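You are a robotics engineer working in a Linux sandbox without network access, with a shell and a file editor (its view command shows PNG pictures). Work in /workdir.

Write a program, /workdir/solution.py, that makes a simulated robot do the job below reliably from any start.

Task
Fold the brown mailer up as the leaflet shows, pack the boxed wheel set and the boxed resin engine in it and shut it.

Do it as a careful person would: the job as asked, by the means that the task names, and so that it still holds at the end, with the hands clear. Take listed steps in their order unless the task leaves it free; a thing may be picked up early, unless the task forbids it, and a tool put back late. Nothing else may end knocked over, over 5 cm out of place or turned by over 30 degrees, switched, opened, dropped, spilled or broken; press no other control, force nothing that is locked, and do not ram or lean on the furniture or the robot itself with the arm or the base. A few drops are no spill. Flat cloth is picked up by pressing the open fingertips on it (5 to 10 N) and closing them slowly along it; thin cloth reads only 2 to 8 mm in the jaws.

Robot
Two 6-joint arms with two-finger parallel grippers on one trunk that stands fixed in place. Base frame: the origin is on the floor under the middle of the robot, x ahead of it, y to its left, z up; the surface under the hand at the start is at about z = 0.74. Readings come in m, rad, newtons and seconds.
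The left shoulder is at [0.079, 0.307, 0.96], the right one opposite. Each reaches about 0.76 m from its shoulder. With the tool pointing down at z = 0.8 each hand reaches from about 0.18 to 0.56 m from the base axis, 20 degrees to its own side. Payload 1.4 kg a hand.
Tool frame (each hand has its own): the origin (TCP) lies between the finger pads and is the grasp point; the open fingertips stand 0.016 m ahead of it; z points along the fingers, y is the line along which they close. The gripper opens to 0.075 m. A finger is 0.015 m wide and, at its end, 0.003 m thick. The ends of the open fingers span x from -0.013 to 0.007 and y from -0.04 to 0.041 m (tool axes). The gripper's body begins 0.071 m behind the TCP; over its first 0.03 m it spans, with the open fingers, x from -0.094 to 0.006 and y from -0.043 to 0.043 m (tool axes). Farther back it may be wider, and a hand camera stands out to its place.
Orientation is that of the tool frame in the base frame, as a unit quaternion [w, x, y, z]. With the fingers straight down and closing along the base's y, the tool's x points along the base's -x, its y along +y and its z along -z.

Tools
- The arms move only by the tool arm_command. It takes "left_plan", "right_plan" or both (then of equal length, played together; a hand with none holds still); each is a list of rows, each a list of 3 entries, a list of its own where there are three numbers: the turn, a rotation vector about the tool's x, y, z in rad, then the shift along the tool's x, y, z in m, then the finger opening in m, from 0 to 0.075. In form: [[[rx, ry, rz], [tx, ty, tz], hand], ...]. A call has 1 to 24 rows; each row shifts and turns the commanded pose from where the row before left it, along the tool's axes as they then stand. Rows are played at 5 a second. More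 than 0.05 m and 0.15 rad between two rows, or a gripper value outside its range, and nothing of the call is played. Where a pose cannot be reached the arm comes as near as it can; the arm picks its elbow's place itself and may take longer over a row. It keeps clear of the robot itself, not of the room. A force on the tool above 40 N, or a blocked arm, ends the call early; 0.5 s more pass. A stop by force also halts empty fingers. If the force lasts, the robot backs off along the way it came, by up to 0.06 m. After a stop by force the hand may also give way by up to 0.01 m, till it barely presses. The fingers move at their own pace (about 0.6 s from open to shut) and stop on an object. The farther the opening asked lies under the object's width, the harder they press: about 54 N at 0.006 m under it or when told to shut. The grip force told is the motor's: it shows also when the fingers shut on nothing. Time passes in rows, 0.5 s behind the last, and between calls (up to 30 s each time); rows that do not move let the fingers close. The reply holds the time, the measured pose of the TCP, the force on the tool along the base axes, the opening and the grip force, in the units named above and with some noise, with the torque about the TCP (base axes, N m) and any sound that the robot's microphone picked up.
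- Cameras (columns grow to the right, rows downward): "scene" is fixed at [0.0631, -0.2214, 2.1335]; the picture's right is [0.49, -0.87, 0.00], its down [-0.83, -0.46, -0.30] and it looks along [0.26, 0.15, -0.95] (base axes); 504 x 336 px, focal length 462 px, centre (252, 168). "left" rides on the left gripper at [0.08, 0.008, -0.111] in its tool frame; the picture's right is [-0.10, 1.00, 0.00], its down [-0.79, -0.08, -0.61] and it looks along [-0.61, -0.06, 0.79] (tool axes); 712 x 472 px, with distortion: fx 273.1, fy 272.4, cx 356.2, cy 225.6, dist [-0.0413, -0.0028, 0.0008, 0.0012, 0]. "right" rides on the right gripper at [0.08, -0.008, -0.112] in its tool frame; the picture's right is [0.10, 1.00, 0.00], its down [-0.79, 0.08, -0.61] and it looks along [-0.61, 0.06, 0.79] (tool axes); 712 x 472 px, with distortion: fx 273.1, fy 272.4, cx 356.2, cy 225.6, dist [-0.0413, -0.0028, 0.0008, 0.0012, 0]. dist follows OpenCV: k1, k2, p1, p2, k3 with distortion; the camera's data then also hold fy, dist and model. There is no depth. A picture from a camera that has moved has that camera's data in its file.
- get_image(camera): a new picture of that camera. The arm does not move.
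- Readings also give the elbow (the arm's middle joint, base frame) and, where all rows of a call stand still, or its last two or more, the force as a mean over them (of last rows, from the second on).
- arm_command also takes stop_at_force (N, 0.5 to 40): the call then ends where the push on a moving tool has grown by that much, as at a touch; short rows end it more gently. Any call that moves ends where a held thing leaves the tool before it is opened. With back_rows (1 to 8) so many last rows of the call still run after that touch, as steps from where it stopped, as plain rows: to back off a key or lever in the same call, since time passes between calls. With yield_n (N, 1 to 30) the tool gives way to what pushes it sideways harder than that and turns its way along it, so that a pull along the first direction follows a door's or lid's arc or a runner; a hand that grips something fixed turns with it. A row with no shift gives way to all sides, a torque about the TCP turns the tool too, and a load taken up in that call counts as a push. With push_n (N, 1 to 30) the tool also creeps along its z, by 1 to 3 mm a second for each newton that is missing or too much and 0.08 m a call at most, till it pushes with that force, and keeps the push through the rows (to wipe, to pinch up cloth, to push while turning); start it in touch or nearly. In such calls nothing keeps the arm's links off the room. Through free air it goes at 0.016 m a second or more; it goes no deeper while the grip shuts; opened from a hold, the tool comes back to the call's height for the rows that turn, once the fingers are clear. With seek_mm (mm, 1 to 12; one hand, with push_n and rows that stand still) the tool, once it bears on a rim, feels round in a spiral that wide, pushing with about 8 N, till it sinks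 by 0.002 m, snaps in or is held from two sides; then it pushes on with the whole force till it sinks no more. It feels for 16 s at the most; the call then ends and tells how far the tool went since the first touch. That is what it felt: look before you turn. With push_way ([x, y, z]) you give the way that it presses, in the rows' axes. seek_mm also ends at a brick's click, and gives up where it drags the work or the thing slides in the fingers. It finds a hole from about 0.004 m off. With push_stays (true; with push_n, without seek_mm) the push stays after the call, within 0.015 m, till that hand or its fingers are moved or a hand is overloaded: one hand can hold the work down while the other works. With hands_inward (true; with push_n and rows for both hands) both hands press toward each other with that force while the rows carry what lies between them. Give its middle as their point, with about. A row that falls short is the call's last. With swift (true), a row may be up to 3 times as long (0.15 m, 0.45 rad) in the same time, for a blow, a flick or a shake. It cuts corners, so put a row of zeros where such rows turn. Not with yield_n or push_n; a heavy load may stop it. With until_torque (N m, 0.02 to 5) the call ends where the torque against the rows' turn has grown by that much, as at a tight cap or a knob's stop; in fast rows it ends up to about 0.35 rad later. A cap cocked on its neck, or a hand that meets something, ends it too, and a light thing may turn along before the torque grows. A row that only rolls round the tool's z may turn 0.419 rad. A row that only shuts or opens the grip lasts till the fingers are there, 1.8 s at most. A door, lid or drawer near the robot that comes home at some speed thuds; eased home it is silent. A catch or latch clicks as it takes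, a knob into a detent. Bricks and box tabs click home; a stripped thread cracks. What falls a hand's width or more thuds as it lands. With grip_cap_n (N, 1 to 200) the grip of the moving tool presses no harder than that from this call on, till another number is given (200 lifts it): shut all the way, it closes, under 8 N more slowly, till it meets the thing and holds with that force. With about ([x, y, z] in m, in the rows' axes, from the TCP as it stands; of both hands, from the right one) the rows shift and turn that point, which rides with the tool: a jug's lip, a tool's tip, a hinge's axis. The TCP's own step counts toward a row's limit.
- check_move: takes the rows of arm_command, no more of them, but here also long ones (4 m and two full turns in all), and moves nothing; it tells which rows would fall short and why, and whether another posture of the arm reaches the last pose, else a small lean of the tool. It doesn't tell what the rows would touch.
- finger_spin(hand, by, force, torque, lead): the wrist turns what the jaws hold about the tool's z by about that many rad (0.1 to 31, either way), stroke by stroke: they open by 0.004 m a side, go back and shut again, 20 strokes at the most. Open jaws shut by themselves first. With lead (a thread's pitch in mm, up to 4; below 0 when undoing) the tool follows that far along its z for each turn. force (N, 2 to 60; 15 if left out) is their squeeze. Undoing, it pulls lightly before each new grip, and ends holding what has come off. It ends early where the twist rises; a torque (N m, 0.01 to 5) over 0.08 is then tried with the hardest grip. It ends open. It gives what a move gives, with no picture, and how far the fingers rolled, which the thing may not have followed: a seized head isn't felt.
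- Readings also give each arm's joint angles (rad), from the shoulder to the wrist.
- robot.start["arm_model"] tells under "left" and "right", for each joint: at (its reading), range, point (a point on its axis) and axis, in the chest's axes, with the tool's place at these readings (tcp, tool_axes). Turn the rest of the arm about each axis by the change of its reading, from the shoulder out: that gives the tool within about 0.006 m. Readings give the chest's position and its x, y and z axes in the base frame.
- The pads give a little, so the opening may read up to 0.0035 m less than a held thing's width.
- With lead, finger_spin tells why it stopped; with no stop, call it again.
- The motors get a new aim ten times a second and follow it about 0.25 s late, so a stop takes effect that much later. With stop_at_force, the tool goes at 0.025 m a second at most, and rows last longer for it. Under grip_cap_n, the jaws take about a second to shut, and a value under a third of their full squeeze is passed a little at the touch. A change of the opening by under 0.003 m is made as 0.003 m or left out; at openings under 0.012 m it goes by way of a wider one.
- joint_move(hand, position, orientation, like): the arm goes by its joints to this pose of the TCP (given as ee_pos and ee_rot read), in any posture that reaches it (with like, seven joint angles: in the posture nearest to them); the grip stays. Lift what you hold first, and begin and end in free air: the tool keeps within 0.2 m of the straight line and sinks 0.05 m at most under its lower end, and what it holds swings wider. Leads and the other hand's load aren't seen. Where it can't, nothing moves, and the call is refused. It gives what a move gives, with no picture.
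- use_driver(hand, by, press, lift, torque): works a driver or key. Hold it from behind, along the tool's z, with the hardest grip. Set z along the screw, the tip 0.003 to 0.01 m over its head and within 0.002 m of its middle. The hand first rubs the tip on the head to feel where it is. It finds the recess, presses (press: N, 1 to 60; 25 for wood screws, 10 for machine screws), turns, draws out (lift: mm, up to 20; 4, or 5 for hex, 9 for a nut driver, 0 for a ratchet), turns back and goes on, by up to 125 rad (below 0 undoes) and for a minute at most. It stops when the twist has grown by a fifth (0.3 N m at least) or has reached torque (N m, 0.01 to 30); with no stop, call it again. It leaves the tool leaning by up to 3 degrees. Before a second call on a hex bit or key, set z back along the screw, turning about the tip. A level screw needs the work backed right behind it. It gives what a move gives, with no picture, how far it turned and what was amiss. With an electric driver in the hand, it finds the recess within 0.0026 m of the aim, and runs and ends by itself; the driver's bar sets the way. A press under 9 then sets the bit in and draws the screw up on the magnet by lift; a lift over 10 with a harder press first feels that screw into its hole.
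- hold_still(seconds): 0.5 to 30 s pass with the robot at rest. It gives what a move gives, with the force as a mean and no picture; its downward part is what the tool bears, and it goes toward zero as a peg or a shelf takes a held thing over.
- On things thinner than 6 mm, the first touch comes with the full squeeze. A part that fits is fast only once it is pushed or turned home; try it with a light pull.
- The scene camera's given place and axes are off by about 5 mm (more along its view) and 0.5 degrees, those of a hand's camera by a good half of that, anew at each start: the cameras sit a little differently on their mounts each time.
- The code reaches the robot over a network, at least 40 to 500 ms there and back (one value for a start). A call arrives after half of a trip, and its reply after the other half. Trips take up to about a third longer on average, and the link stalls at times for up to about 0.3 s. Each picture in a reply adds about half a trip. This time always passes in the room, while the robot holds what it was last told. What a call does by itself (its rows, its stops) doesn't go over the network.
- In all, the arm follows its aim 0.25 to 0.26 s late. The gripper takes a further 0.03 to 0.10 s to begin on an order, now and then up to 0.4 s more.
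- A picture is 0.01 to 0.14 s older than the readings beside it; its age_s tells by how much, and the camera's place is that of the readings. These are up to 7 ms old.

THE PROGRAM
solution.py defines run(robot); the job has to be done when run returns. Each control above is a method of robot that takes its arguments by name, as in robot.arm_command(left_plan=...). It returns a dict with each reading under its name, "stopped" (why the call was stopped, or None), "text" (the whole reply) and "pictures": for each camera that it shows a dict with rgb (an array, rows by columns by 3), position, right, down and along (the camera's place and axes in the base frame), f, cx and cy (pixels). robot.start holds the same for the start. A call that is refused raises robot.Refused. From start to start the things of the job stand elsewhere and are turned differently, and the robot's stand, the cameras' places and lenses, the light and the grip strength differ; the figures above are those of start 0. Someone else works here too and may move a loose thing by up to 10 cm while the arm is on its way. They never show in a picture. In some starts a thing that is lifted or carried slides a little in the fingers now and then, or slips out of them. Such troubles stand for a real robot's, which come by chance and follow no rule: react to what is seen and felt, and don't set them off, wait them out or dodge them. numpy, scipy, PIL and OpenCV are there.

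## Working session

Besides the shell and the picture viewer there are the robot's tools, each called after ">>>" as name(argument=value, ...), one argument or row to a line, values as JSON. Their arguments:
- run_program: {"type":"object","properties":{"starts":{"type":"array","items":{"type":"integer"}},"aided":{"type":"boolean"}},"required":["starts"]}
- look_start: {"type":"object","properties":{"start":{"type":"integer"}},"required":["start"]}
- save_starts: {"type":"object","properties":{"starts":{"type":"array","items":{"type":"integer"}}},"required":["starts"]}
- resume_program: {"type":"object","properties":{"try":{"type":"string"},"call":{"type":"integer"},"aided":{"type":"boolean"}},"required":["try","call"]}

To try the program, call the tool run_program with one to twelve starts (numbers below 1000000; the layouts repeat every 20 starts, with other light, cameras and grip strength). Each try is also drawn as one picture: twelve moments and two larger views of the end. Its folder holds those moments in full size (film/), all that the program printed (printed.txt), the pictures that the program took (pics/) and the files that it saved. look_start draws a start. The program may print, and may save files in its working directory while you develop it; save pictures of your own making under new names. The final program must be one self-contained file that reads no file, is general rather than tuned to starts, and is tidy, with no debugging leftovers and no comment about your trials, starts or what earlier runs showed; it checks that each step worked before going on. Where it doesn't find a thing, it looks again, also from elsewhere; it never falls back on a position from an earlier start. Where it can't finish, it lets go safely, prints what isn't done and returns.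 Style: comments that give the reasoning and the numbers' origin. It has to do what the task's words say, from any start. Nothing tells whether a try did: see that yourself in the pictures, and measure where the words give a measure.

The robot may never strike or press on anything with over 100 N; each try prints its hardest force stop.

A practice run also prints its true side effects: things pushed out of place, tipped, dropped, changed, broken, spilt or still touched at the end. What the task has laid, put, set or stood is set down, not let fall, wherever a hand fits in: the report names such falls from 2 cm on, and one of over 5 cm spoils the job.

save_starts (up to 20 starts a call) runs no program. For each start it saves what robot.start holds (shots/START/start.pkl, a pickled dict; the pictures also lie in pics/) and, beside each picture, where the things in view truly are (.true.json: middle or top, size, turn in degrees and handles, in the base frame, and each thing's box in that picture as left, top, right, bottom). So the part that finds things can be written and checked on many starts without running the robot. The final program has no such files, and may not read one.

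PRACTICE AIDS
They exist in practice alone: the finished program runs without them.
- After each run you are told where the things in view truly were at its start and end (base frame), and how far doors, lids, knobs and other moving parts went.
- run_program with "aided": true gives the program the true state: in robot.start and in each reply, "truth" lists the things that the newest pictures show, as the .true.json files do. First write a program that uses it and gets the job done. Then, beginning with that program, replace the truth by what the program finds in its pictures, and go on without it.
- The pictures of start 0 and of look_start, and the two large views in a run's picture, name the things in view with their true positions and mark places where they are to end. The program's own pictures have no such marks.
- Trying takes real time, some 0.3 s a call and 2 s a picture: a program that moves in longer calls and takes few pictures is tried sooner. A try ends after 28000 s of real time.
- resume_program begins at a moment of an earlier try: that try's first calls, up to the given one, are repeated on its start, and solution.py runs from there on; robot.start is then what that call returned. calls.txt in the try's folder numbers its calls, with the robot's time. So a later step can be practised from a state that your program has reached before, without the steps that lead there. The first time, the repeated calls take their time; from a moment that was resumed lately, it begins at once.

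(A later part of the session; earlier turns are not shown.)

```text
truly, at the start (base frame, m): brown mailer middle [0.276, -0.022, 0.741], turned -89.0 degrees; boxed wheel set middle [0.388, 0.24, 0.749], turned -169.0 degrees; brown mailer inside top [0.28, -0.022, 0.743], turned -89.0 degrees; boxed resin engine middle [0.477, -0.295, 0.749], turned -16.0 degrees; brown mailer left outer wall middle [0.274, 0.103, 0.741], turned to -0.0 degrees (shut 90.0, open 0.0); brown mailer left wall top middle [0.274, 0.138, 0.741], turned to 0.0 degrees (shut 90.0, open 0.0); brown mailer left back ear middle [0.361, 0.095, 0.741], turned to 0.0 degrees (shut 90.0, open 0.0); brown mailer left inner wall middle [0.273, 0.172, 0.741], turned to 0.0 degrees (shut 90.0, open 0.0); brown mailer left front ear middle [0.188, 0.092, 0.741], turned to -0.0 degrees (shut 90.0, open 0.0); brown mailer left lid wing middle [0.449, 0.086, 0.741], turned to 0.0 degrees (shut 90.0, open 0.0); brown mailer back wall middle [0.364, -0.02, 0.741], turned to -0.0 degrees (shut 90.0, open 0.0); brown mailer front wall middle [0.188, -0.023, 0.741], turned to 0.0 degrees (shut 90.0, open 0.0); brown mailer lid middle [0.45, -0.019, 0.741], turned to -0.0 degrees (shut 90.0, open 0.0); brown mailer right back ear middle [0.364, -0.135, 0.741], turned to 0.0 degrees (shut 90.0, open 0.0); brown mailer tuck flap middle [0.533, -0.018, 0.741], turned to -0.0 degrees (shut 90.0, open 0.0); brown mailer right outer wall middle [0.278, -0.147, 0.741], turned to -0.0 degrees (shut 90.0, open 0.0)
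truly, at the end (base frame, m): brown mailer right wall top middle [0.386, -0.097, 0.804], turned to 93.0 degrees (shut 90.0, open 0.0); brown mailer left wall top middle [0.384, 0.083, 0.804], turned to 93.2 degrees (shut 90.0, open 0.0); folded blue t-shirt middle [0.46, 0.703, 0.771], turned -89.0 degrees; brown mailer right outer wall middle [0.387, -0.101, 0.773], turned to 89.6 degrees (shut 90.0, open 0.0); brown mailer left outer wall middle [0.384, 0.086, 0.773], turned to 89.6 degrees (shut 90.0, open 0.0); brown mailer right inner wall middle [0.386, -0.094, 0.773], turned to 86.4 degrees (shut 90.0, open 0.0); brown mailer left inner wall middle [0.384, 0.079, 0.773], turned to 86.2 degrees (shut 90.0, open 0.0); brown mailer left lid wing middle [0.385, 0.073, 0.779], turned to 94.4 degrees (shut 90.0, open 0.0); folded blue t-shirt middle [0.463, 0.707, 0.75], turned -91.0 degrees; brown mailer lid middle [0.386, -0.007, 0.802], turned to 91.2 degrees (shut 90.0, open 0.0); brown mailer front wall middle [0.328, -0.008, 0.773], turned to 89.2 degrees (shut 90.0, open 0.0)
truly, parts that move: brown mailer left outer wall turns from 90 (shut) to 0 (open) degrees: -0 at the start, -0.1 to 94.5 on the way, 89.6 at the end; brown mailer left wall top turns from 90 (shut) to 0 (open) degrees: 0 at the start, -1.5 to 94.4 on the way, 93.2 at the end; brown mailer left back ear turns from 90 (shut) to 0 (open) degrees: 0 at the start, -9.7 to 115.1 on the way, 89.5 at the end; brown mailer left inner wall turns from 90 (shut) to 0 (open) degrees: 0 at the start, 0 to 135.4 on the way, 86.2 at the end; brown mailer left front ear turns from 90 (shut) to 0 (open) degrees: -0 at the start, -4.8 to 115.9 on the way, 89.5 at the end; brown mailer left lid wing turns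 from 90 (shut) to 0 (open) degrees: 0 at the start, -25.1 to 165.1 on the way, 94.4 at the end; brown mailer back wall turns from 90 (shut) to 0 (open) degrees: -0 at the start, -0 to 91.5 on the way, 91.2 at the end; brown mailer front wall turns from 90 (shut) to 0 (open) degrees: 0 at the start, 0 to 137.2 on the way, 89.2 at the end

start 51: the program ran to its end; ended at 1225 s after 556 calls; force stops 0; side effects: none; picture: runs/096_start51/film.png
truly, at the start (base frame, m): brown mailer middle [0.315, 0.055, 0.741], turned -100.0 degrees; boxed wheel set middle [0.482, 0.265, 0.749], turned -141.0 degrees; brown mailer inside top [0.319, 0.055, 0.743], turned -100.0 degrees; boxed resin engine middle [0.568, -0.283, 0.749], turned 60.0 degrees; brown mailer left outer wall middle [0.336, 0.179, 0.741], turned to -0.0 degrees (shut 90.0, open 0.0); brown mailer left wall top middle [0.342, 0.213, 0.741], turned to 0.0 degrees (shut 90.0, open 0.0); brown mailer left inner wall middle [0.347, 0.247, 0.741], turned to 0.0 degrees (shut 90.0, open 0.0); brown mailer left back ear middle [0.42, 0.154, 0.741], turned to 0.0 degrees (shut 90.0, open 0.0); brown mailer left front ear middle [0.249, 0.183, 0.741], turned to -0.0 degrees (shut 90.0, open 0.0); brown mailer back wall middle [0.402, 0.041, 0.741], turned to -0.0 degrees (shut 90.0, open 0.0); brown mailer front wall middle [0.228, 0.07, 0.741], turned to 0.0 degrees (shut 90.0, open 0.0); brown mailer left lid wing middle [0.505, 0.13, 0.741], turned to 0.0 degrees (shut 90.0, open 0.0); brown mailer lid middle [0.487, 0.026, 0.741], turned to -0.0 degrees (shut 90.0, open 0.0); brown mailer right outer wall middle [0.294, -0.068, 0.741], turned to -0.0 degrees (shut 90.0, open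 0.0); brown mailer right back ear middle [0.381, -0.072, 0.741], turned to 0.0 degrees (shut 90.0, open 0.0); brown mailer right front ear middle [0.21, -0.043, 0.741], turned to -0.0 degrees (shut 90.0, open 0.0)
truly, at the end (base frame, m): brown mailer left wall top middle [0.414, 0.101, 0.804], turned to 93.5 degrees (shut 90.0, open 0.0); brown mailer left outer wall middle [0.414, 0.104, 0.773], turned to 89.6 degrees (shut 90.0, open 0.0); brown mailer left inner wall middle [0.414, 0.097, 0.773], turned to 85.8 degrees (shut 90.0, open 0.0); brown mailer right wall top middle [0.408, -0.08, 0.804], turned to 93.5 degrees (shut 90.0, open 0.0); brown mailer left lid wing middle [0.415, 0.091, 0.779], turned to 93.1 degrees (shut 90.0, open 0.0); folded blue t-shirt middle [0.56, 0.653, 0.771], turned -89.0 degrees; brown mailer right outer wall middle [0.408, -0.083, 0.773], turned to 89.6 degrees (shut 90.0, open 0.0); brown mailer right inner wall middle [0.408, -0.076, 0.773], turned to 85.9 degrees (shut 90.0, open 0.0); folded blue t-shirt middle [0.563, 0.657, 0.75], turned -91.0 degrees; brown mailer front wall middle [0.354, 0.012, 0.773], turned to 89.2 degrees (shut 90.0, open 0.0); brown mailer lid middle [0.411, 0.01, 0.802], turned to 91.2 degrees (shut 90.0, open 0.0)
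truly, parts that move: brown mailer left outer wall turns from 90 (shut) to 0 (open) degrees: -0 at the start, -0 to 94.4 on the way, 89.6 at the end; brown mailer left wall top turns from 90 (shut) to 0 (open) degrees: 0 at the start, -1.5 to 94.8 on the way, 93.5 at the end; brown mailer left inner wall turns from 90 (shut) to 0 (open) degrees: 0 at the start, 0 to 132.2 on the way, 85.8 at the end; brown mailer left back ear turns from 90 (shut) to 0 (open) degrees: 0 at the start, -9 to 115.7 on the way, 89.5 at the end; brown mailer left front ear turns from 90 (shut) to 0 (open) degrees: -0 at the start, -3.9 to 115.8 on the way, 89.5 at the end; brown mailer back wall turns from 90 (shut) to 0 (open) degrees: -0 at the start, -0 to 94.8 on the way, 91.2 at the end; brown mailer front wall turns from 90 (shut) to 0 (open) degrees: 0 at the start, 0 to 136.7 on the way, 89.2 at the end; brown mailer left lid wing turns from 90 (shut) to 0 (open) degrees: 0 at the start, -25 to 164.2 on the way, 93.1 at the end

start 52: the program ran to its end; ended at 1245 s after 587 calls; force stops 0; side effects: none; picture: runs/096_start52/film.png
truly, at the start (base frame, m): brown mailer middle [0.316, 0.052, 0.741], turned -81.0 degrees; boxed wheel set middle [0.509, 0.297, 0.749], turned 158.0 degrees; brown mailer inside top [0.32, 0.053, 0.743], turned -81.0 degrees; boxed resin engine middle [0.502, -0.194, 0.749], turned -144.0 degrees; brown mailer left inner wall middle [0.286, 0.244, 0.741], turned to 0.0 degrees (shut 90.0, open 0.0); brown mailer right inner wall middle [0.347, -0.14, 0.741], turned to 0.0 degrees (shut 90.0, open 0.0); brown mailer left wall top middle [0.291, 0.21, 0.741], turned to 0.0 degrees (shut 90.0, open 0.0); brown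 mailer right wall top middle [0.341, -0.106, 0.741], turned to 0.0 degrees (shut 90.0, open 0.0); brown mailer left outer wall middle [0.297, 0.176, 0.741], turned to -0.0 degrees (shut 90.0, open 0.0); brown mailer right front ear middle [0.249, -0.075, 0.741], turned to -0.0 degrees (shut 90.0, open 0.0); brown mailer right outer wall middle [0.336, -0.071, 0.741], turned to -0.0 degrees (shut 90.0, open 0.0); brown mailer left front ear middle [0.213, 0.152, 0.741], turned to -0.0 degrees (shut 90.0, open 0.0); brown mailer left back ear middle [0.384, 0.179, 0.741], turned to 0.0 degrees (shut 90.0, open 0.0); folded blue t-shirt middle [0.56, 0.703, 0.771], turned -89.0 degrees
truly, at the end (base frame, m): brown mailer right wall top middle [0.431, -0.098, 0.804], turned to 93.4 degrees (shut 90.0, open 0.0); brown mailer right outer wall middle [0.431, -0.102, 0.773], turned to 89.6 degrees (shut 90.0, open 0.0); brown mailer left wall top middle [0.427, 0.082, 0.804], turned to 93.2 degrees (shut 90.0, open 0.0); brown mailer right inner wall middle [0.43, -0.094, 0.773], turned to 85.9 degrees (shut 90.0, open 0.0); brown mailer right lid wing middle [0.431, -0.089, 0.779], turned to 92.7 degrees (shut 90.0, open 0.0); brown mailer left outer wall middle [0.427, 0.085, 0.773], turned to 89.6 degrees (shut 90.0, open 0.0); brown mailer left inner wall middle [0.427, 0.078, 0.773], turned to 86.1 degrees (shut 90.0, open 0.0); brown mailer left lid wing middle [0.428, 0.073, 0.779], turned to 92.7 degrees (shut 90.0, open 0.0); folded blue t-shirt middle [0.56, 0.703, 0.771], turned -89.0 degrees; folded blue t-shirt middle [0.563, 0.707, 0.75], turned -91.0 degrees; brown mailer front wall middle [0.372, -0.009, 0.773], turned to 89.3 degrees (shut 90.0, open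 0.0)
truly, parts that move: brown mailer left inner wall turns from 90 (shut) to 0 (open) degrees: 0 at the start, 0 to 131.1 on the way, 86.1 at the end; brown mailer right inner wall turns from 90 (shut) to 0 (open) degrees: 0 at the start, -0.1 to 139 on the way, 85.9 at the end; brown mailer left wall top turns from 90 (shut) to 0 (open) degrees: 0 at the start, -1.5 to 94.9 on the way, 93.2 at the end; brown mailer right wall top turns from 90 (shut) to 0 (open) degrees: 0 at the start, -1.6 to 94.7 on the way, 93.4 at the end; brown mailer left outer wall turns from 90 (shut) to 0 (open) degrees: -0 at the start, -0.3 to 94.5 on the way, 89.6 at the end; brown mailer right front ear turns from 90 (shut) to 0 (open) degrees: -0 at the start, -4.3 to 147.8 on the way, 89.5 at the end; brown mailer right outer wall turns from 90 (shut) to 0 (open) degrees: -0 at the start, -0.7 to 110 on the way, 89.6 at the end; brown mailer left front ear turns from 90 (shut) to 0 (open) degrees: -0 at the start, -4.3 to 115.6 on the way, 89.5 at the end

start 53: the program ran to its end; ended at 1191 s after 581 calls; force stops 0; side effects: none; picture: runs/096_start53/film.png
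truly, at the start (base frame, m): brown mailer middle [0.336, 0.039, 0.741], turned -87.0 degrees; boxed wheel set middle [0.501, 0.267, 0.749], turned 129.0 degrees; brown mailer inside top [0.34, 0.04, 0.743], turned -87.0 degrees; boxed resin engine middle [0.51, -0.258, 0.749], turned -137.0 degrees; brown mailer right outer wall middle [0.343, -0.086, 0.741], turned to -0.0 degrees (shut 90.0, open 0.0); brown mailer right wall top middle [0.344, -0.12, 0.741], turned to 0.0 degrees (shut 90.0, open 0.0); brown mailer right front ear middle [0.256, -0.08, 0.741], turned to -0.0 degrees (shut 90.0, open 0.0); brown mailer right inner wall middle [0.346, -0.155, 0.741], turned to 0.0 degrees (shut 90.0, open 0.0); brown mailer right back ear middle [0.429, -0.071, 0.741], turned to 0.0 degrees (shut 90.0, open 0.0); brown mailer front wall middle [0.248, 0.035, 0.741], turned to 0.0 degrees (shut 90.0, open 0.0); brown mailer back wall middle [0.424, 0.044, 0.741], turned to -0.0 degrees (shut 90.0, open 0.0); brown mailer right lid wing middle [0.516, -0.057, 0.741], turned to 0.0 degrees (shut 90.0, open 0.0); brown mailer lid middle [0.51, 0.049, 0.741], turned to -0.0 degrees (shut 90.0, open 0.0); brown mailer left front ear middle [0.243, 0.149, 0.741], turned to -0.0 degrees (shut 90.0, open 0.0); brown mailer left outer wall middle [0.329, 0.164, 0.741], turned to -0.0 degrees (shut 90.0, open 0.0); brown mailer left back ear middle [0.416, 0.159, 0.741], turned to 0.0 degrees (shut 90.0, open 0.0)
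truly, at the end (base frame, m): brown mailer right wall top middle [0.383, -0.095, 0.804], turned to 93.4 degrees (shut 90.0, open 0.0); brown mailer left wall top middle [0.373, 0.085, 0.804], turned to 93.3 degrees (shut 90.0, open 0.0); brown mailer right outer wall middle [0.383, -0.098, 0.773], turned to 89.6 degrees (shut 90.0, open 0.0); brown mailer left outer wall middle [0.373, 0.089, 0.773], turned to 89.6 degrees (shut 90.0, open 0.0); brown mailer right inner wall middle [0.383, -0.091, 0.773], turned to 85.9 degrees (shut 90.0, open 0.0); brown mailer left inner wall middle [0.373, 0.082, 0.773], turned to 86.0 degrees (shut 90.0, open 0.0); brown mailer left lid wing middle [0.375, 0.076, 0.779], turned to 94.2 degrees (shut 90.0, open 0.0); folded blue t-shirt middle [0.56, 0.703, 0.771], turned -89.0 degrees; folded blue t-shirt middle [0.563, 0.707, 0.75], turned -91.0 degrees; brown mailer lid middle [0.378, -0.005, 0.802], turned to 91.2 degrees (shut 90.0, open 0.0); brown mailer front wall middle [0.321, -0.008, 0.773], turned to 89.2 degrees (shut 90.0, open 0.0)
truly, parts that move: brown mailer right outer wall turns from 90 (shut) to 0 (open) degrees: -0 at the start, -0.7 to 111.5 on the way, 89.6 at the end; brown mailer right wall top turns from 90 (shut) to 0 (open) degrees: 0 at the start, -1.3 to 94.8 on the way, 93.4 at the end; brown mailer right front ear turns from 90 (shut) to 0 (open) degrees: -0 at the start, -4.2 to 149.6 on the way, 89.5 at the end; brown mailer right inner wall turns from 90 (shut) to 0 (open) degrees: 0 at the start, -0.1 to 140.1 on the way, 85.9 at the end; brown mailer right back ear turns from 90 (shut) to 0 (open) degrees: 0 at the start, -4.9 to 148 on the way, 89.5 at the end; brown mailer front wall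 turns from 90 (shut) to 0 (open) degrees: 0 at the start, 0 to 136.8 on the way, 89.2 at the end; brown mailer back wall turns from 90 (shut) to 0 (open) degrees: -0 at the start, -0 to 94.3 on the way, 91.2 at the end; brown mailer right lid wing turns from 90 (shut) to 0 (open) degrees: 0 at the start, -1.5 to 162.9 on the way, 92.7 at the end

start 55: the program ran to its end; ended at 1363 s after 606 calls; force stops 0; side effects: none; picture: runs/096_start55/film.png
truly, at the start (base frame, m): brown mailer middle [0.307, 0.154, 0.741], turned -110.0 degrees; boxed wheel set middle [0.502, 0.341, 0.749], turned 119.0 degrees; brown mailer inside top [0.311, 0.152, 0.743], turned -110.0 degrees; boxed resin engine middle [0.457, -0.259, 0.749], turned 113.0 degrees; brown mailer right inner wall middle [0.242, -0.029, 0.741], turned to 0.0 degrees (shut 90.0, open 0.0); brown mailer right wall top middle [0.254, 0.003, 0.741], turned to 0.0 degrees (shut 90.0, open 0.0); brown mailer right outer wall middle [0.265, 0.036, 0.741], turned to -0.0 degrees (shut 90.0, open 0.0); brown mailer left outer wall middle [0.349, 0.271, 0.741], turned to -0.0 degrees (shut 90.0, open 0.0); brown mailer right back ear middle [0.35, 0.016, 0.741], turned to 0.0 degrees (shut 90.0, open 0.0); brown mailer left front ear middle [0.264, 0.291, 0.741], turned to -0.0 degrees (shut 90.0, open 0.0); brown mailer left wall top middle [0.361, 0.304, 0.741], turned to 0.0 degrees (shut 90.0, open 0.0); brown mailer front wall middle [0.225, 0.183, 0.741], turned to 0.0 degrees (shut 90.0, open 0.0); brown mailer left inner wall middle [0.372, 0.336, 0.741], turned to 0.0 degrees (shut 90.0, open 0.0); brown mailer left back ear middle [0.427, 0.233, 0.741], turned to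 0.0 degrees (shut 90.0, open 0.0); brown mailer right front ear middle [0.187, 0.074, 0.741], turned to -0.0 degrees (shut 90.0, open 0.0); brown mailer right lid wing middle [0.437, -0.004, 0.741], turned to 0.0 degrees (shut 90.0, open 0.0)
truly, at the end (base frame, m): brown mailer right wall top middle [0.323, -0.098, 0.804], turned to 93.4 degrees (shut 90.0, open 0.0); brown mailer right outer wall middle [0.323, -0.101, 0.773], turned to 89.6 degrees (shut 90.0, open 0.0); brown mailer left wall top middle [0.323, 0.083, 0.804], turned to 93.5 degrees (shut 90.0, open 0.0); brown mailer right inner wall middle [0.323, -0.094, 0.773], turned to 85.9 degrees (shut 90.0, open 0.0); brown mailer left outer wall middle [0.323, 0.086, 0.773], turned to 89.6 degrees (shut 90.0, open 0.0); brown mailer left inner wall middle [0.323, 0.079, 0.773], turned to 85.8 degrees (shut 90.0, open 0.0); brown mailer left lid wing middle [0.324, 0.072, 0.779], turned to 95.2 degrees (shut 90.0, open 0.0); folded blue t-shirt middle [0.51, 0.753, 0.771], turned -89.0 degrees; brown mailer lid middle [0.323, -0.008, 0.802], turned to 91.2 degrees (shut 90.0, open 0.0); folded blue t-shirt middle [0.513, 0.757, 0.75], turned -91.0 degrees; brown mailer front wall middle [0.266, -0.008, 0.773], turned to 89.2 degrees (shut 90.0, open 0.0)
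truly, parts that move: brown mailer right inner wall turns from 90 (shut) to 0 (open) degrees: 0 at the start, 0 to 139.4 on the way, 85.9 at the end; brown mailer right wall top turns from 90 (shut) to 0 (open) degrees: 0 at the start, -1.3 to 94.9 on the way, 93.4 at the end; brown mailer right outer wall turns from 90 (shut) to 0 (open) degrees: -0 at the start, -2.2 to 107.5 on the way, 89.6 at the end; brown mailer left outer wall turns from 90 (shut) to 0 (open) degrees: -0 at the start, -0 to 94.5 on the way, 89.6 at the end; brown mailer right back ear turns from 90 (shut) to 0 (open) degrees: 0 at the start, -4.8 to 136.9 on the way, 89.5 at the end; brown mailer left front ear turns from 90 (shut) to 0 (open) degrees: -0 at the start, -3.7 to 115.6 on the way, 89.5 at the end; brown mailer left wall top turns from 90 (shut) to 0 (open) degrees: 0 at the start, -1.5 to 94.9 on the way, 93.5 at the end; brown mailer front wall turns from 90 (shut) to 0 (open) degrees: 0 at the start, 0 to 136.5 on the way, 89.2 at the end

start 56: the program ran to its end; ended at 1371 s after 645 calls; force stops 1, the hardest at 108 N; side effects: none; picture: runs/096_start56/film.png
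truly, at the start (base frame, m): brown mailer middle [0.39, -0.045, 0.741], turned -90.0 degrees; boxed wheel set middle [0.571, 0.188, 0.749], turned -130.0 degrees; brown mailer inside top [0.394, -0.045, 0.743], turned -90.0 degrees; boxed resin engine middle [0.573, -0.282, 0.749], turned -49.0 degrees; brown mailer right inner wall middle [0.39, -0.24, 0.741], turned to 0.0 degrees (shut 90.0, open 0.0); brown mailer left inner wall middle [0.389, 0.149, 0.741], turned to 0.0 degrees (shut 90.0, open 0.0); folded blue t-shirt middle [0.56, 0.653, 0.771], turned -89.0 degrees; brown mailer right wall top middle [0.39, -0.205, 0.741], turned to 0.0 degrees (shut 90.0, open 0.0); brown mailer right front ear middle [0.303, -0.161, 0.741], turned to -0.0 degrees (shut 90.0, open 0.0); folded blue t-shirt middle [0.563, 0.657, 0.75], turned -91.0 degrees; brown mailer left wall top middle [0.389, 0.114, 0.741], turned to 0.0 degrees (shut 90.0, open 0.0); brown mailer right outer wall middle [0.39, -0.17, 0.741], turned to -0.0 degrees (shut 90.0, open 0.0); brown mailer left front ear middle [0.303, 0.069, 0.741], turned to -0.0 degrees (shut 90.0, open 0.0); brown mailer left outer wall middle [0.389, 0.08, 0.741], turned to -0.0 degrees (shut 90.0, open 0.0)
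truly, at the end (base frame, m): brown mailer middle [0.429, 0.001, 0.741], turned -91.0 degrees; boxed wheel set middle [0.427, 0.038, 0.752], turned 179.0 degrees; boxed resin engine middle [0.425, -0.035, 0.752], turned 0.0 degrees; brown mailer left lid wing middle [0.43, 0.081, 0.827], turned to 94.2 degrees (shut 90.0, open 0.0); brown mailer right lid wing middle [0.428, -0.08, 0.827], turned to 93.2 degrees (shut 90.0, open 0.0); brown mailer left wall top middle [0.43, 0.091, 0.804], turned to 93.0 degrees (shut 90.0, open 0.0); brown mailer right wall top middle [0.428, -0.089, 0.804], turned to 92.7 degrees (shut 90.0, open 0.0); brown mailer tuck flap middle [0.383, 0.001, 0.866], turned to 78.1 degrees (shut 90.0, open 0.0); brown mailer left outer wall middle [0.43, 0.094, 0.773], turned to 89.6 degrees (shut 90.0, open 0.0); brown mailer right outer wall middle [0.428, -0.093, 0.773], turned to 89.6 degrees (shut 90.0, open 0.0); brown mailer left inner wall middle [0.43, 0.087, 0.773], turned to 86.3 degrees (shut 90.0, open 0.0); brown mailer right inner wall middle [0.428, -0.085, 0.773], turned to 86.7 degrees (shut 90.0, open 0.0); brown mailer lid middle [0.445, 0.001, 0.843], turned to 44.0 degrees (shut 90.0, open 0.0); brown mailer front wall middle [0.373, 0.002, 0.773], turned to 90.8 degrees (shut 90.0, open 0.0)
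truly, parts that move: brown mailer right inner wall turns from 90 (shut) to 0 (open) degrees: 0 at the start, 0 to 136.9 on the way, 86.7 at the end; brown mailer left inner wall turns from 90 (shut) to 0 (open) degrees: 0 at the start, 0 to 134.4 on the way, 86.3 at the end; brown mailer right wall top turns from 90 (shut) to 0 (open) degrees: 0 at the start, -1.3 to 94.1 on the way, 92.7 at the end; brown mailer right front ear turns from 90 (shut) to 0 (open) degrees: -0 at the start, -4.7 to 145.1 on the way, 89.5 at the end; brown mailer left wall top turns from 90 (shut) to 0 (open) degrees: 0 at the start, -1.4 to 94.4 on the way, 93 at the end; brown mailer right outer wall turns from 90 (shut) to 0 (open) degrees: -0 at the start, -1 to 109.2 on the way, 89.6 at the end; brown mailer left front ear turns from 90 (shut) to 0 (open) degrees: -0 at the start, -4.7 to 115.9 on the way, 89.5 at the end; brown mailer left outer wall turns from 90 (shut) to 0 (open) degrees: -0 at the start, -0.1 to 94.3 on the way, 89.6 at the end
EXC

start 57: the program ran to its end; ended at 1363 s after 583 calls; force stops 0; side effects: none; picture: runs/096_start57/film.png
truly, at the start (base frame, m): brown mailer middle [0.312, 0.01, 0.741], turned -78.0 degrees; boxed wheel set middle [0.518, 0.26, 0.749], turned 20.0 degrees; brown mailer inside top [0.316, 0.011, 0.743], turned -78.0 degrees; boxed resin engine middle [0.52, -0.241, 0.749], turned -103.0 degrees; brown mailer left inner wall middle [0.273, 0.2, 0.741], turned to 0.0 degrees (shut 90.0, open 0.0); folded blue t-shirt middle [0.51, 0.653, 0.771], turned -89.0 degrees; brown mailer left wall top middle [0.28, 0.167, 0.741], turned to 0.0 degrees (shut 90.0, open 0.0); folded blue t-shirt middle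 [0.513, 0.657, 0.75], turned -91.0 degrees; brown mailer right inner wall middle [0.352, -0.18, 0.741], turned to 0.0 degrees (shut 90.0, open 0.0); brown mailer left outer wall middle [0.287, 0.133, 0.741], turned to -0.0 degrees (shut 90.0, open 0.0); brown mailer left back ear middle [0.374, 0.14, 0.741], turned to 0.0 degrees (shut 90.0, open 0.0); brown mailer right wall top middle [0.345, -0.146, 0.741], turned to 0.0 degrees (shut 90.0, open 0.0); brown mailer left front ear middle [0.204, 0.105, 0.741], turned to -0.0 degrees (shut 90.0, open 0.0); brown mailer left lid wing middle [0.462, 0.149, 0.741], turned to 0.0 degrees (shut 90.0, open 0.0)
truly, at the end (base frame, m): folded blue t-shirt middle [0.51, 0.653, 0.771], turned -89.0 degrees; brown mailer right wall top middle [0.386, -0.095, 0.804], turned to 93.5 degrees (shut 90.0, open 0.0); brown mailer left wall top middle [0.382, 0.085, 0.804], turned to 93.4 degrees (shut 90.0, open 0.0); folded blue t-shirt middle [0.513, 0.657, 0.75], turned -91.0 degrees; brown mailer right outer wall middle [0.386, -0.099, 0.773], turned to 89.6 degrees (shut 90.0, open 0.0); brown mailer right inner wall middle [0.386, -0.092, 0.773], turned to 85.8 degrees (shut 90.0, open 0.0); brown mailer left outer wall middle [0.382, 0.088, 0.773], turned to 89.6 degrees (shut 90.0, open 0.0); brown mailer right lid wing middle [0.387, -0.086, 0.779], turned to 92.9 degrees (shut 90.0, open 0.0); brown mailer left inner wall middle [0.382, 0.081, 0.773], turned to 85.9 degrees (shut 90.0, open 0.0); brown mailer left lid wing middle [0.383, 0.075, 0.779], turned to 94.3 degrees (shut 90.0, open 0.0); brown mailer lid middle [0.384, -0.005, 0.802], turned to 91.2 degrees (shut 90.0, open 0.0); brown mailer front wall middle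 [0.327, -0.006, 0.773], turned to 89.2 degrees (shut 90.0, open 0.0)
truly, parts that move: brown mailer left inner wall turns from 90 (shut) to 0 (open) degrees: 0 at the start, 0 to 133.1 on the way, 85.9 at the end; brown mailer left wall top turns from 90 (shut) to 0 (open) degrees: 0 at the start, -1.4 to 94.8 on the way, 93.4 at the end; brown mailer right inner wall turns from 90 (shut) to 0 (open) degrees: 0 at the start, 0 to 138.9 on the way, 85.8 at the end; brown mailer left outer wall turns from 90 (shut) to 0 (open) degrees: -0 at the start, -0.1 to 92.5 on the way, 89.6 at the end; brown mailer left back ear turns from 90 (shut) to 0 (open) degrees: 0 at the start, -10.2 to 114.4 on the way, 89.5 at the end; brown mailer right wall top turns from 90 (shut) to 0 (open) degrees: 0 at the start, -1.3 to 94.8 on the way, 93.5 at the end; brown mailer left front ear turns from 90 (shut) to 0 (open) degrees: -0 at the start, -5.3 to 115.7 on the way, 89.5 at the end; brown mailer left lid wing turns from 90 (shut) to 0 (open) degrees: 0 at the start, -38 to 164.9 on the way, 94.3 at the end

start 58: the program ran to its end; ended at 1324 s after 572 calls; force stops 0; side effects: none; picture: runs/096_start58/film.png
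truly, at the start (base frame, m): brown mailer middle [0.283, 0.05, 0.741], turned -65.0 degrees; boxed wheel set middle [0.396, 0.325, 0.749], turned -56.0 degrees; brown mailer inside top [0.287, 0.052, 0.743], turned -65.0 degrees; boxed resin engine middle [0.437, -0.251, 0.749], turned -59.0 degrees; folded blue t-shirt middle [0.46, 0.703, 0.771], turned -89.0 degrees; folded blue t-shirt middle [0.463, 0.707, 0.75], turned -91.0 degrees; brown mailer right inner wall middle [0.364, -0.126, 0.741], turned to 0.0 degrees (shut 90.0, open 0.0); brown mailer right front ear middle [0.252, -0.09, 0.741], turned to -0.0 degrees (shut 90.0, open 0.0); brown mailer right wall top middle [0.35, -0.095, 0.741], turned to 0.0 degrees (shut 90.0, open 0.0); brown mailer left inner wall middle [0.203, 0.227, 0.741], turned to 0.0 degrees (shut 90.0, open 0.0); brown mailer left lid wing middle [0.398, 0.219, 0.741], turned to 0.0 degrees (shut 90.0, open 0.0); brown mailer right outer wall middle [0.335, -0.063, 0.741], turned to -0.0 degrees (shut 90.0, open 0.0); brown mailer left back ear middle [0.314, 0.191, 0.741], turned to 0.0 degrees (shut 90.0, open 0.0); brown mailer left wall top middle [0.217, 0.196, 0.741], turned to 0.0 degrees (shut 90.0, open 0.0)
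truly, at the end (base frame, m): brown mailer right wall top middle [0.377, -0.099, 0.804], turned to 92.7 degrees (shut 90.0, open 0.0); brown mailer right outer wall middle [0.377, -0.103, 0.773], turned to 89.6 degrees (shut 90.0, open 0.0); folded blue t-shirt middle [0.46, 0.703, 0.771], turned -89.0 degrees; brown mailer right inner wall middle [0.377, -0.096, 0.773], turned to 86.6 degrees (shut 90.0, open 0.0); brown mailer left wall top middle [0.371, 0.081, 0.804], turned to 92.9 degrees (shut 90.0, open 0.0); brown mailer left outer wall middle [0.371, 0.084, 0.773], turned to 89.6 degrees (shut 90.0, open 0.0); folded blue t-shirt middle [0.463, 0.707, 0.75], turned -91.0 degrees; brown mailer left inner wall middle [0.371, 0.077, 0.773], turned to 86.4 degrees (shut 90.0, open 0.0); brown mailer left lid wing middle [0.373, 0.071, 0.779], turned to 93.4 degrees (shut 90.0, open 0.0); brown mailer lid middle [0.374, -0.009, 0.802], turned to 91.2 degrees (shut 90.0, open 0.0); brown mailer front wall middle [0.317, -0.011, 0.773], turned to 89.2 degrees (shut 90.0, open 0.0)
truly, parts that move: brown mailer right inner wall turns from 90 (shut) to 0 (open) degrees: 0 at the start, 0 to 137.8 on the way, 86.6 at the end; brown mailer right front ear turns from 90 (shut) to 0 (open) degrees: -0 at the start, -1.9 to 146.3 on the way, 89.5 at the end; brown mailer right wall top turns from 90 (shut) to 0 (open) degrees: 0 at the start, -1.4 to 94.1 on the way, 92.7 at the end; brown mailer left inner wall turns from 90 (shut) to 0 (open) degrees: 0 at the start, 0 to 131 on the way, 86.4 at the end; brown mailer left lid wing turns from 90 (shut) to 0 (open) degrees: 0 at the start, -26.6 to 163 on the way, 93.4 at the end; brown mailer right outer wall turns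 from 90 (shut) to 0 (open) degrees: -0 at the start, -3.2 to 109.7 on the way, 89.6 at the end; brown mailer left back ear turns from 90 (shut) to 0 (open) degrees: 0 at the start, -10.3 to 114.6 on the way, 89.5 at the end; brown mailer left wall top turns from 90 (shut) to 0 (open) degrees: 0 at the start, -1.4 to 94.2 on the way, 92.9 at the end

start 59: the program ran to its end; ended at 1198 s after 580 calls; force stops 0; side effects: none; picture: runs/096_start59/film.png
truly, at the start (base frame, m): brown mailer middle [0.299, -0.094, 0.741], turned -103.0 degrees; boxed wheel set middle [0.475, 0.149, 0.749], turned 132.0 degrees; brown mailer inside top [0.303, -0.095, 0.743], turned -103.0 degrees; boxed resin engine middle [0.44, -0.417, 0.749], turned 96.0 degrees; folded blue t-shirt middle [0.51, 0.553, 0.771], turned -89.0 degrees; folded blue t-shirt middle [0.513, 0.557, 0.75], turned -91.0 degrees; brown mailer right inner wall middle [0.255, -0.283, 0.741], turned to 0.0 degrees (shut 90.0, open 0.0); brown mailer left inner wall middle [0.344, 0.095, 0.741], turned to 0.0 degrees (shut 90.0, open 0.0); brown mailer right wall top middle [0.263, -0.25, 0.741], turned to 0.0 degrees (shut 90.0, open 0.0); brown mailer left wall top middle [0.336, 0.061, 0.741], turned to 0.0 degrees (shut 90.0, open 0.0); brown mailer right outer wall middle [0.271, -0.216, 0.741], turned to -0.0 degrees (shut 90.0, open 0.0); brown mailer left front ear middle [0.241, 0.038, 0.741], turned to -0.0 degrees (shut 90.0, open 0.0); brown mailer right back ear middle [0.357, -0.226, 0.741], turned to 0.0 degrees (shut 90.0, open 0.0); brown mailer left outer wall middle [0.328, 0.027, 0.741], turned to -0.0 degrees (shut 90.0, open 0.0); brown mailer right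 front ear middle [0.189, -0.186, 0.741], turned to -0.0 degrees (shut 90.0, open 0.0)
truly, at the end (base frame, m): folded blue t-shirt middle [0.51, 0.553, 0.771], turned -89.0 degrees; folded blue t-shirt middle [0.513, 0.557, 0.75], turned -91.0 degrees; brown mailer right wall top middle [0.379, -0.102, 0.804], turned to 93.3 degrees (shut 90.0, open 0.0); brown mailer right outer wall middle [0.379, -0.105, 0.773], turned to 89.6 degrees (shut 90.0, open 0.0); brown mailer left wall top middle [0.387, 0.079, 0.804], turned to 93.5 degrees (shut 90.0, open 0.0); brown mailer right inner wall middle [0.379, -0.098, 0.773], turned to 86.0 degrees (shut 90.0, open 0.0); brown mailer left outer wall middle [0.387, 0.082, 0.773], turned to 89.6 degrees (shut 90.0, open 0.0); brown mailer left inner wall middle [0.387, 0.075, 0.773], turned to 85.8 degrees (shut 90.0, open 0.0); brown mailer left lid wing middle [0.387, 0.069, 0.779], turned to 93.4 degrees (shut 90.0, open 0.0); brown mailer lid middle [0.383, -0.011, 0.802], turned to 91.2 degrees (shut 90.0, open 0.0); brown mailer front wall middle [0.326, -0.009, 0.773], turned to 89.2 degrees (shut 90.0, open 0.0)
truly, parts that move: brown mailer right inner wall turns from 90 (shut) to 0 (open) degrees: 0 at the start, -0.1 to 139.3 on the way, 86 at the end; brown mailer left inner wall turns from 90 (shut) to 0 (open) degrees: 0 at the start, -0.1 to 133.9 on the way, 85.8 at the end; brown mailer right wall top turns from 90 (shut) to 0 (open) degrees: 0 at the start, -1.3 to 94.6 on the way, 93.3 at the end; brown mailer left wall top turns from 90 (shut) to 0 (open) degrees: 0 at the start, -1.4 to 94.9 on the way, 93.5 at the end; brown mailer right outer wall turns from 90 (shut) to 0 (open) degrees: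 -0 at the start, -0.2 to 109.8 on the way, 89.6 at the end; brown mailer left front ear turns from 90 (shut) to 0 (open) degrees: -0 at the start, -4.1 to 116.3 on the way, 89.5 at the end; brown mailer right back ear turns from 90 (shut) to 0 (open) degrees: 0 at the start, -5.6 to 144 on the way, 89.5 at the end; brown mailer left outer wall turns from 90 (shut) to 0 (open) degrees: -0 at the start, -0 to 94.7 on the way, 89.6 at the end
```

```bash
cd /workdir; cp -r src /tmp/src_096; python3 dev/steps.py 096_start56 | cut -c1-260; grep -n "stopped" -B7 -A5 runs/096_start56/log.txt | grep -v " pic " | cut -c1-260
```

```text
08:06:03
== 096_start56
42 move wheel set out way t=72: (390,-45,0,0,0) wheel (443,342,0,-130,0) resin (573,-282,0,-49,0)
57 move resin engine out way t=98: (390,-45,0,0,0) resin (472,-340,0,-49,0) (390,-45,0,0,0)
92 raise an ear back t=150: (349,-5,1,0,0)lbe20
102 raise an ear back t=173: (348,-5,1,0,0)lbe39
112 raise an ear back t=195: (348,-5,1,0,0)lbe60
125 raise back t=222: (346,-2,1,0,0)B23
136 raise back t=247: (340,1,0,-1,0)B44 lbe47
160 lift left side t=290: (364,4,1,0,0)li23
170 lift right side t=313: (364,1,1,0,0)ri25
180 tip front up t=336: (363,0,0,0,0)F5
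190 tip front up t=359: (361,0,0,-1,0)F25
200 stand front up t=381: (363,-1,1,1,0)F77
211 fold left front ear t=411: (363,-1,1,1,0)lfe66|rbe-9
225 fold right front ear t=447: (363,-1,1,1,0)rfe65|rbe-9
251 stand back up t=501: (381,1,1,0,0)B78 lbe64 lw-12 ri20
269 fold right back ear t=550: (380,0,1,0,0)rbe65
283 raise right side t=583: (380,0,0,0,0)F68 B67 ro48 ri24
297 raise left side t=620: (381,1,0,0,0)lo48|lw-9
311 bend right side in t=656: (381,1,0,0,0)F61 B57 rfe82 rbe79 ro60 ri28|lw-9
322 roll left side ears t=685: (381,-1,0,0,0)lfe97 lbe97 lo94 lt10 li52|lw-8 (382,-3,0,0,0)F86 lfe90 lbe91 lo90 ro54 (381,-6,1,0,0)B90 L-4 lt57 li122 rfe80 rbe86 ro46|lfe+12 [click 360] (384,-6,0,2,0)F87 lt88 li91
367 roll right side ears t=781: (385,-3,1,1,0)rfe90 rbe90 ro90 rt56 ri123 [click 387] (386,-4,0,1,0)rt84 ri95
394 press right tabs home t=847: (388,-4,0,1,0)rt93 ri86
405 press left tabs home t=871: [{'stopped': 'stopped in row 15 (left hand): the force on the tool pass 411] !a move ended early: stopped in row 15 (left hand): the force on the tool passed it (383,-1,0,-1,0)lt92 li87
419 press left tabs home t=898: (383,-1,0,-1,0) wheel (443,342,0,-130,0)
432 pack wheel set t=926: (383,-1,0,-1,0) (387,-1,0,-1,0) wheel (393,33,3,178,0) resin (472,-340,0,-49,0)
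451 pack resin engine t=959: (387,-1,0,-1,0) (387,-1,0,-1,0) resin (391,-35,3,0,0)
468 crease left wing lid t=988: (385,-1,0,-1,0)lw62
485 crease right wing lid t=1030: (381,-2,0,0,0)rw63
502 crease tuck flap t=1071: (378,-1,0,0,0)T54|T+9
519 fold tuck flap in t=1110: (378,-1,0,0,0)T78
527 fold right wing in t=1130: (377,-1,0,1,0)rw94
540 fold left wing in t=1160: (376,-1,0,1,0)lw94|rw+8
553 lower lid t=1189: (371,-1,0,1,0)L32|lw+10 rw+10
565 shut lid t=1212: (378,-1,0,0,0)L71 T104|T-17 lw+10 rw+10 !the flap has missed the box (376,-1,0,0,0)L41 T78|lw+16
581 shut lid t=1244: (391,0,0,0,0)L72 T92|lw+17 !the flap has missed the box (388,-1,0,0,0)L43 T78|lw+18
597 shut lid t=1276: (405,1,0,0,0)L73 T91|lw+18 !the flap has missed the box (402,0,0,0,0)L44 T78|lw+18
613 shut lid t=1308: (419,1,0,0,0)L73 T90|lw+18 !the flap has missed the box (416,1,0,0,0)L44 T78|lw+17
629 shut lid t=1339: (432,1,0,0,0)L72 T91|lw+18 !the flap has missed the box (429,1,0,-1,0)L44 T78|lw+16 END at,*a,**k)'), ('step', 'raise Failure(what)')] Failure('shut the lid')
477-  M (388, -4, 0, 1, 0) F=89 B=90 lfe=90 lbe=90 lo=90 lt=88 li=91 lw=-12 rfe=90 rbe=90 ro=90 rt=93 ri=86
478-STEP 405 press the left tabs home t=871
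479-406  L -20,101,128 F-0.2,-0.2,0.9 g2/0 R -100,415,183 F-0.1,-0.0,0.5  
480-407  L -19,92,80 F-0.2,-0.2,0.2 g2/0  
481-408  L -22,89,63 F-0.2,0.0,-24.4 g2/0 lt=94 li=86 
482-409  L -20,89,81 F0.0,-0.1,-0.8 g2/0 lt=93 L=-1 
483-410  L 5,85,87 F0.4,0.6,-2.9 g2/0  
484:411  L -25,85,3 F-1.3,-1.9,-1.8 g2/0 M=(388,-2,0,0,0) li=87 {'stopped': 'stopped in row 15 (left hand): the force on the tool passed its limit at 108 N (the readings are from after the stop); the commanded pose is now the measured one'}
485:TROUBLE a move ended early: stopped in row 15 (left hand): the force on the tool passed its limit at 108 N (the readings are from after the stop); the commanded pose is now the measured one
486-412  L -34,85,2|-16,85,2 F-0.0,-0.0,0.0 g18/0 R -103,410,183|-96,424,183 F-0.0,-0.1,0.2 g16/0 M=(384,-3,0,0,0) lt=92 B=89 L=-4 
487-413  L -34,80,71|-16,80,71 F0.1,-0.1,0.2 g18/0 R -111,414,232|-104,428,232 F-0.1,-0.3,-0.0 g16/0 M=(383,-1,0,-1,0) L=-2 
488-414  L -34,83,160|-16,83,160 F-0.4,-0.1,1.0 g18/0 R -111,414,234|-104,428,234 F0.1,0.1,-1.1 g16/0 rw=-1 
489-415  L -92,426,182 F0.1,0.0,0.6  
490-416  R -102,415,181 F-0.2,-0.3,1.7  
```

```bash
cd /workdir; python3 dev/steps.py 096 | grep -E "==|lower|shut lid|fold left wing" | sed -E 's/ t=[0-9]+//; s/,0,(-?[0-9]+),0\)/,\1)/g; s/^[0-9]+ //' | tr '\n' ' ' | sed 's/== /\n/g' | cut -c1-520
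```

```text
096_start43 fold left wing in: (388,-4,0)lw93 lower lid: (384,-4,1)L34|lw+10 shut lid: (394,-3,1)L72 T103|T+14 lw+10 (392,-3,1)L91 T88|lw+10 
096_start47 fold left wing in: (399,-3,0)lw94 lower lid: (392,-2,0)L34 shut lid: (402,-2,1)L75 T102|T+36 (401,-2,1)L91 T88 
096_start49 fold left wing in: (379,-14,-3)lw93 lower lid: (370,-14,-2)L32 shut lid: (373,-14,-3)L72 T110 (369,-13,-2)L91 T88 
096_start50 fold left wing in: (390,-7,0)lw94|rw+8 lower lid: (385,-7,1)L32|rw+11 shut lid: (387,-7,1)L72 T115|rw+11 (385,-7,1)L91 T88|rw+11 
096_start51 fold left wing in: (409,9,-2)lw93 lower lid: (405,9,-2)L34|lw+8 shut lid: (414,9,-2)L71 T104|T+13 lw+12 (411,10,-2)L91 T88|lw+13 rw+8 
096_start52 fold left wing in: (396,-8,1)lw93 lower lid: (392,-9,1)L34|rw+9 shut lid: (406,-8,1)L76 T102|L+15 T-18 rw+9 !the flap has missed the box (406,-8,1)L72|T-11 rw+9 shut lid: (429,-8,1)L80 T99|T+11 rw+9 (429,-8,1)L91 T88|rw+9 
096_start53 fold left wing in: (392,-5,3)lw94|rw+8 lower lid: (381,-5,3)L29|lw+11 shut lid: (382,-5,3)L73 T112|T+9 lw+10 (378,-5,3)L91 T88|lw+11 
096_start55 fold left wing in: (378,-7,1)lw95|rw+9 lower lid: (321,-7,0)|s0.72 (321,-7,0) lower lid: (314,-8,0)L34 shut lid: (324,-8,0)L74 T105|T+14 lw+11 (323,-8,0)L91 T88|x-5 lw+11 
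096_start56 fold left wing in: (376,-1,1)lw94|rw+8 lower lid: (371,-1,1)L32|lw+10 rw+10 shut lid: (378,-1,0)L71 T104|T-17 lw+10 rw+10 !the flap has missed the box (376,-1,0)L41 T78|lw+16 shut lid: (391,0,0)L72 T92|lw+17 !the flap has missed the box (388,-1,0)L43 T78|lw+18 shut lid: (405,1,0)L73 T91|lw+18 !the flap has missed the box (402,0,0)L44 T78|lw+18 shut lid: (419,1,0)L73 T90|lw+18 !the flap has missed the box (416,1,0)L44 T78|lw+17 shut lid: (432,1,0)L72 T91|lw+18 !the flap has missed the box (429,1,-1)L44 T
096_start57 fold left wing in: (388,-8,1)lw94 lower lid: (383,-8,1)L33|lw+17 shut lid: (388,-7,1)L72 T107|T+14 lw+18 (384,-5,1)L91 T88|lw+18 
096_start58 fold left wing in: [{'head pan, tilt': [-0.098, 1.093]} 530] (376,-10,1)lw94 lower lid: [{'head pan, tilt': [-0.098, 1.093]} 543] (371,-11,2)L33 shut lid: [{'head pan, tilt': [-0.098, 1.093]} 555] (379,-10,2)L71 T104|T+13 (374,-9,2)L91 T88|rw+8 
096_start59 fold left wing in: (388,-11,-2)lw94 lower lid: (383,-11,-2)L31|lw+15 shut lid: (388,-11,-2)L72 T107|T+31 lw+17 (383,-11,-3)L91 T88|lw+17 
```

```bash
cd /workdir; f(){ awk "/STEP .* $2/{n++} n==$3" runs/096_start$1/log.txt | sed -E 's/ (wheel|resin)=\([^)]*\)//g; s/ R -[0-9]+,4[0-9]+,.* F[-0-9.,]+//; s/,0,(-?[0-9]+),0\)/)/; s/\{.*//' | cut -c1-130 | sed -n "$4"; }; for s in 47 50 56; do echo == $s; f $s "shut the lid" 1 2,6p; done; echo == 56 retry;  f 56 "shut the lid" 2 2,6p; echo == 55 lower;  f 55 "lower the lid" 1 2,9p; echo == 50 lower;  f 50 "lower the lid" 1 2,10p; echo presses; for s in runs/096*; do awk '/STEP .* tabs home/{n=NR} n&&(NR==n+3||NR==n+6)' $s/log.txt | sed -E 's/^[0-9]+ +//; s/ F[-0-9.,]+ g[^ ]*//; s/M=[^ ]*//; s/\{.*//; s/ (L|B|F|[lr][iw])=[^ ]*//g' | tr '\n' ';'; echo; done
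```

```text
== 47
578  L -43,0,182|28,0,205 F-0.0,0.0,0.2 g75/0  
579  L -56,0,112|8,0,114 F0.3,-0.0,-0.9 g64/0 M=(393,-3) T=83 L=46 
580  L -37,2,95|-2,2,107 F1.2,-0.0,-1.6 g37/1 M=(402,-2) T=104 L=58 
581  L -37,2,87|-4,2,107 F2.4,-0.7,-5.6 g38/3 T=107 L=59 F=91 
582  L -44,2,61|-12,2,86 F0.3,-0.1,-3.0 g40/1 T=102 L=75 F=90 
== 50
567  L -39,0,182|33,-0,205 F0.1,-0.0,-0.1 g75/0  
568  L -50,-1,111|9,-1,113 F-0.2,0.1,-1.6 g59/1 T=90 L=45 
569  L -35,-1,96|1,-1,110 F0.6,0.0,-2.3 g38/2 M=(387,-7) T=118 L=52 
570  L -39,-1,79|-6,-1,98 F0.8,0.1,-3.0 g38/3 L=62 
571  L -43,-1,62|-11,-1,86 F0.3,0.4,-2.9 g39/2 T=115 L=72 
== 56
566  L -43,1,185|29,0,208 F0.2,0.3,-0.1 g75/0  
567  L -55,-2,114|11,-2,116 F0.4,0.3,-2.1 g66/0 M=(372,-1) T=83 L=43 
568  L -37,-1,95|-2,-2,107 F1.4,0.2,-2.1 g37/1 M=(377,-1) T=106 L=57 
569  L -40,-1,78|-8,-1,97 F1.0,0.4,-2.5 g37/1 M=(378,-1) T=105 L=65 
570  L -43,-2,64|-11,-2,89 F1.6,0.2,-4.0 g40/0 T=104 L=71 
== 56 retry
582  L -55,2,171|16,2,194 F-0.2,-0.0,0.4 g75/0  
583  L -57,-0,116|9,-0,118 F0.1,-0.1,-0.7 g67/0 T=79 L=45 
584  L -34,-0,96|0,-0,108 F0.8,0.1,-0.9 g37/1 M=(390,-1) T=98 L=58 
585  L -38,0,80|-6,-0,98 F1.3,0.0,-2.2 g37/1 M=(391,0) T=95 L=66 
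586  L -42,-0,66|-10,-0,90 F1.2,0.2,-3.3 g40/2 T=92 L=71 F=91 
== 55 lower
562  L 24,-1,215|88,-1,246 F-0.2,0.1,-0.1 g71/0  
563  L 14,1,160|68,1,173 F-0.4,-0.1,-1.5 g56/0 T=108 L=6 
564  L -3,1,146|51,1,157 F-0.3,-0.1,-1.0 g56/13 T=112 
565  L -9,-0,144|45,-0,157 F-0.7,-0.4,-2.5 g55/52 M=(377,-7,1,1,0) L=7 B=91 
566  L -18,-1,140|35,-1,154 F-1.5,-0.7,-5.8 g55/52 M=(377,-7) T=108 L=12 
567  L -23,-1,136|29,-1,152 F-2.7,-1.2,-10.8 g55/51 L=15 
568  L -26,-1,132|26,-1,150 F-2.3,-1.5,-12.3 g55/51 L=18 
569  L -70,-2,83|-6,-1,97 F-0.4,0.4,-3.2 g65/1 M=(321,-9) L=11 T=86 
== 50 lower
555  L 24,-0,211|90,-1,242 F-0.1,-0.1,0.1 g72/0  
556  L 15,-1,159|69,-1,172 F-0.3,-0.2,-1.2 g56/0 T=110 L=5 
557  L -2,-1,147|53,-1,158 F-0.2,-0.0,-0.8 g56/0 T=115 
558  L -5,-1,143|40,-1,154 F-0.6,-0.1,-1.6 g46/1 T=116 L=10 B=91 
559  L -11,-2,139|26,-2,148 F-1.6,-0.0,-3.5 g39/2 M=(388,-8) T=119 L=17 
560  L -31,-2,120|7,-2,129 F-1.5,-0.1,-4.3 g39/2 M=(387,-7) T=117 L=34 
561  L -41,-0,107|-3,0,116 F-0.9,0.0,-3.4 g40/2 M=(386,-7) T=112 L=46 
562  L -69,-1,82|-5,-1,96 F-0.6,0.3,-2.8 g66/1 T=87 L=60 
563  L -67,-0,167|-3,-0,180 F-0.3,-0.3,0.3 g66/0 M=(385,-7) T=84 L=32 
presses
R -23,87,61 rt=94 ;R -1,86,57  rt=95 ;L -24,88,60 lt=95 ;L -1,89,58  lt=95 ;
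R -25,89,61  ;R 0,87,60  rt=95 ;L -24,90,59  lt=95 ;L -2,86,56  lt=95 ;
R -24,89,59 rt=94 ;R -0,87,59 rt=95 ;L -23,90,63  ;L 1,87,62 lt=95 ;
R -24,88,61 rt=94 ;R 1,85,58  rt=94 ;L -23,89,61 lt=94 ;L 1,86,58 lt=94 ;
R -24,89,58 rt=94 ;R -0,86,56  rt=95 ;L -25,88,61 lt=94 ;L -0,87,60  lt=95 ;
R -24,89,60 rt=94 ;R -1,87,59  rt=95 ;L -24,88,62  ;L 1,86,61 lt=95 ;
R -22,88,61 rt=94 ;R 0,87,59  rt=95 ;L -24,90,61  ;L -0,87,61  lt=95 ;
R -23,89,58  rt=95 ;R -0,87,56  rt=95 ;L -24,90,62 lt=95 ;L -1,89,60  lt=95 ;
R -22,89,62 rt=94 ;R 1,86,61  rt=94 ;L -22,89,63 lt=94 ;L -25,85,3  ;L -23,88,63 lt=94 ;L 2,86,62 lt=94 ;
R -23,87,60 rt=94 ;R -0,87,58  rt=95 ;L -22,88,62 lt=94 ;L 0,87,61 lt=95 ;
R -23,88,61 rt=94 ;R 1,86,60  rt=94 ;L -24,90,65 lt=94 ;L -0,87,64 lt=94 ;
R -23,88,61 rt=94 ;R 1,86,60  rt=95 ;L -23,88,62  ;L 0,86,59  lt=95 ;
```

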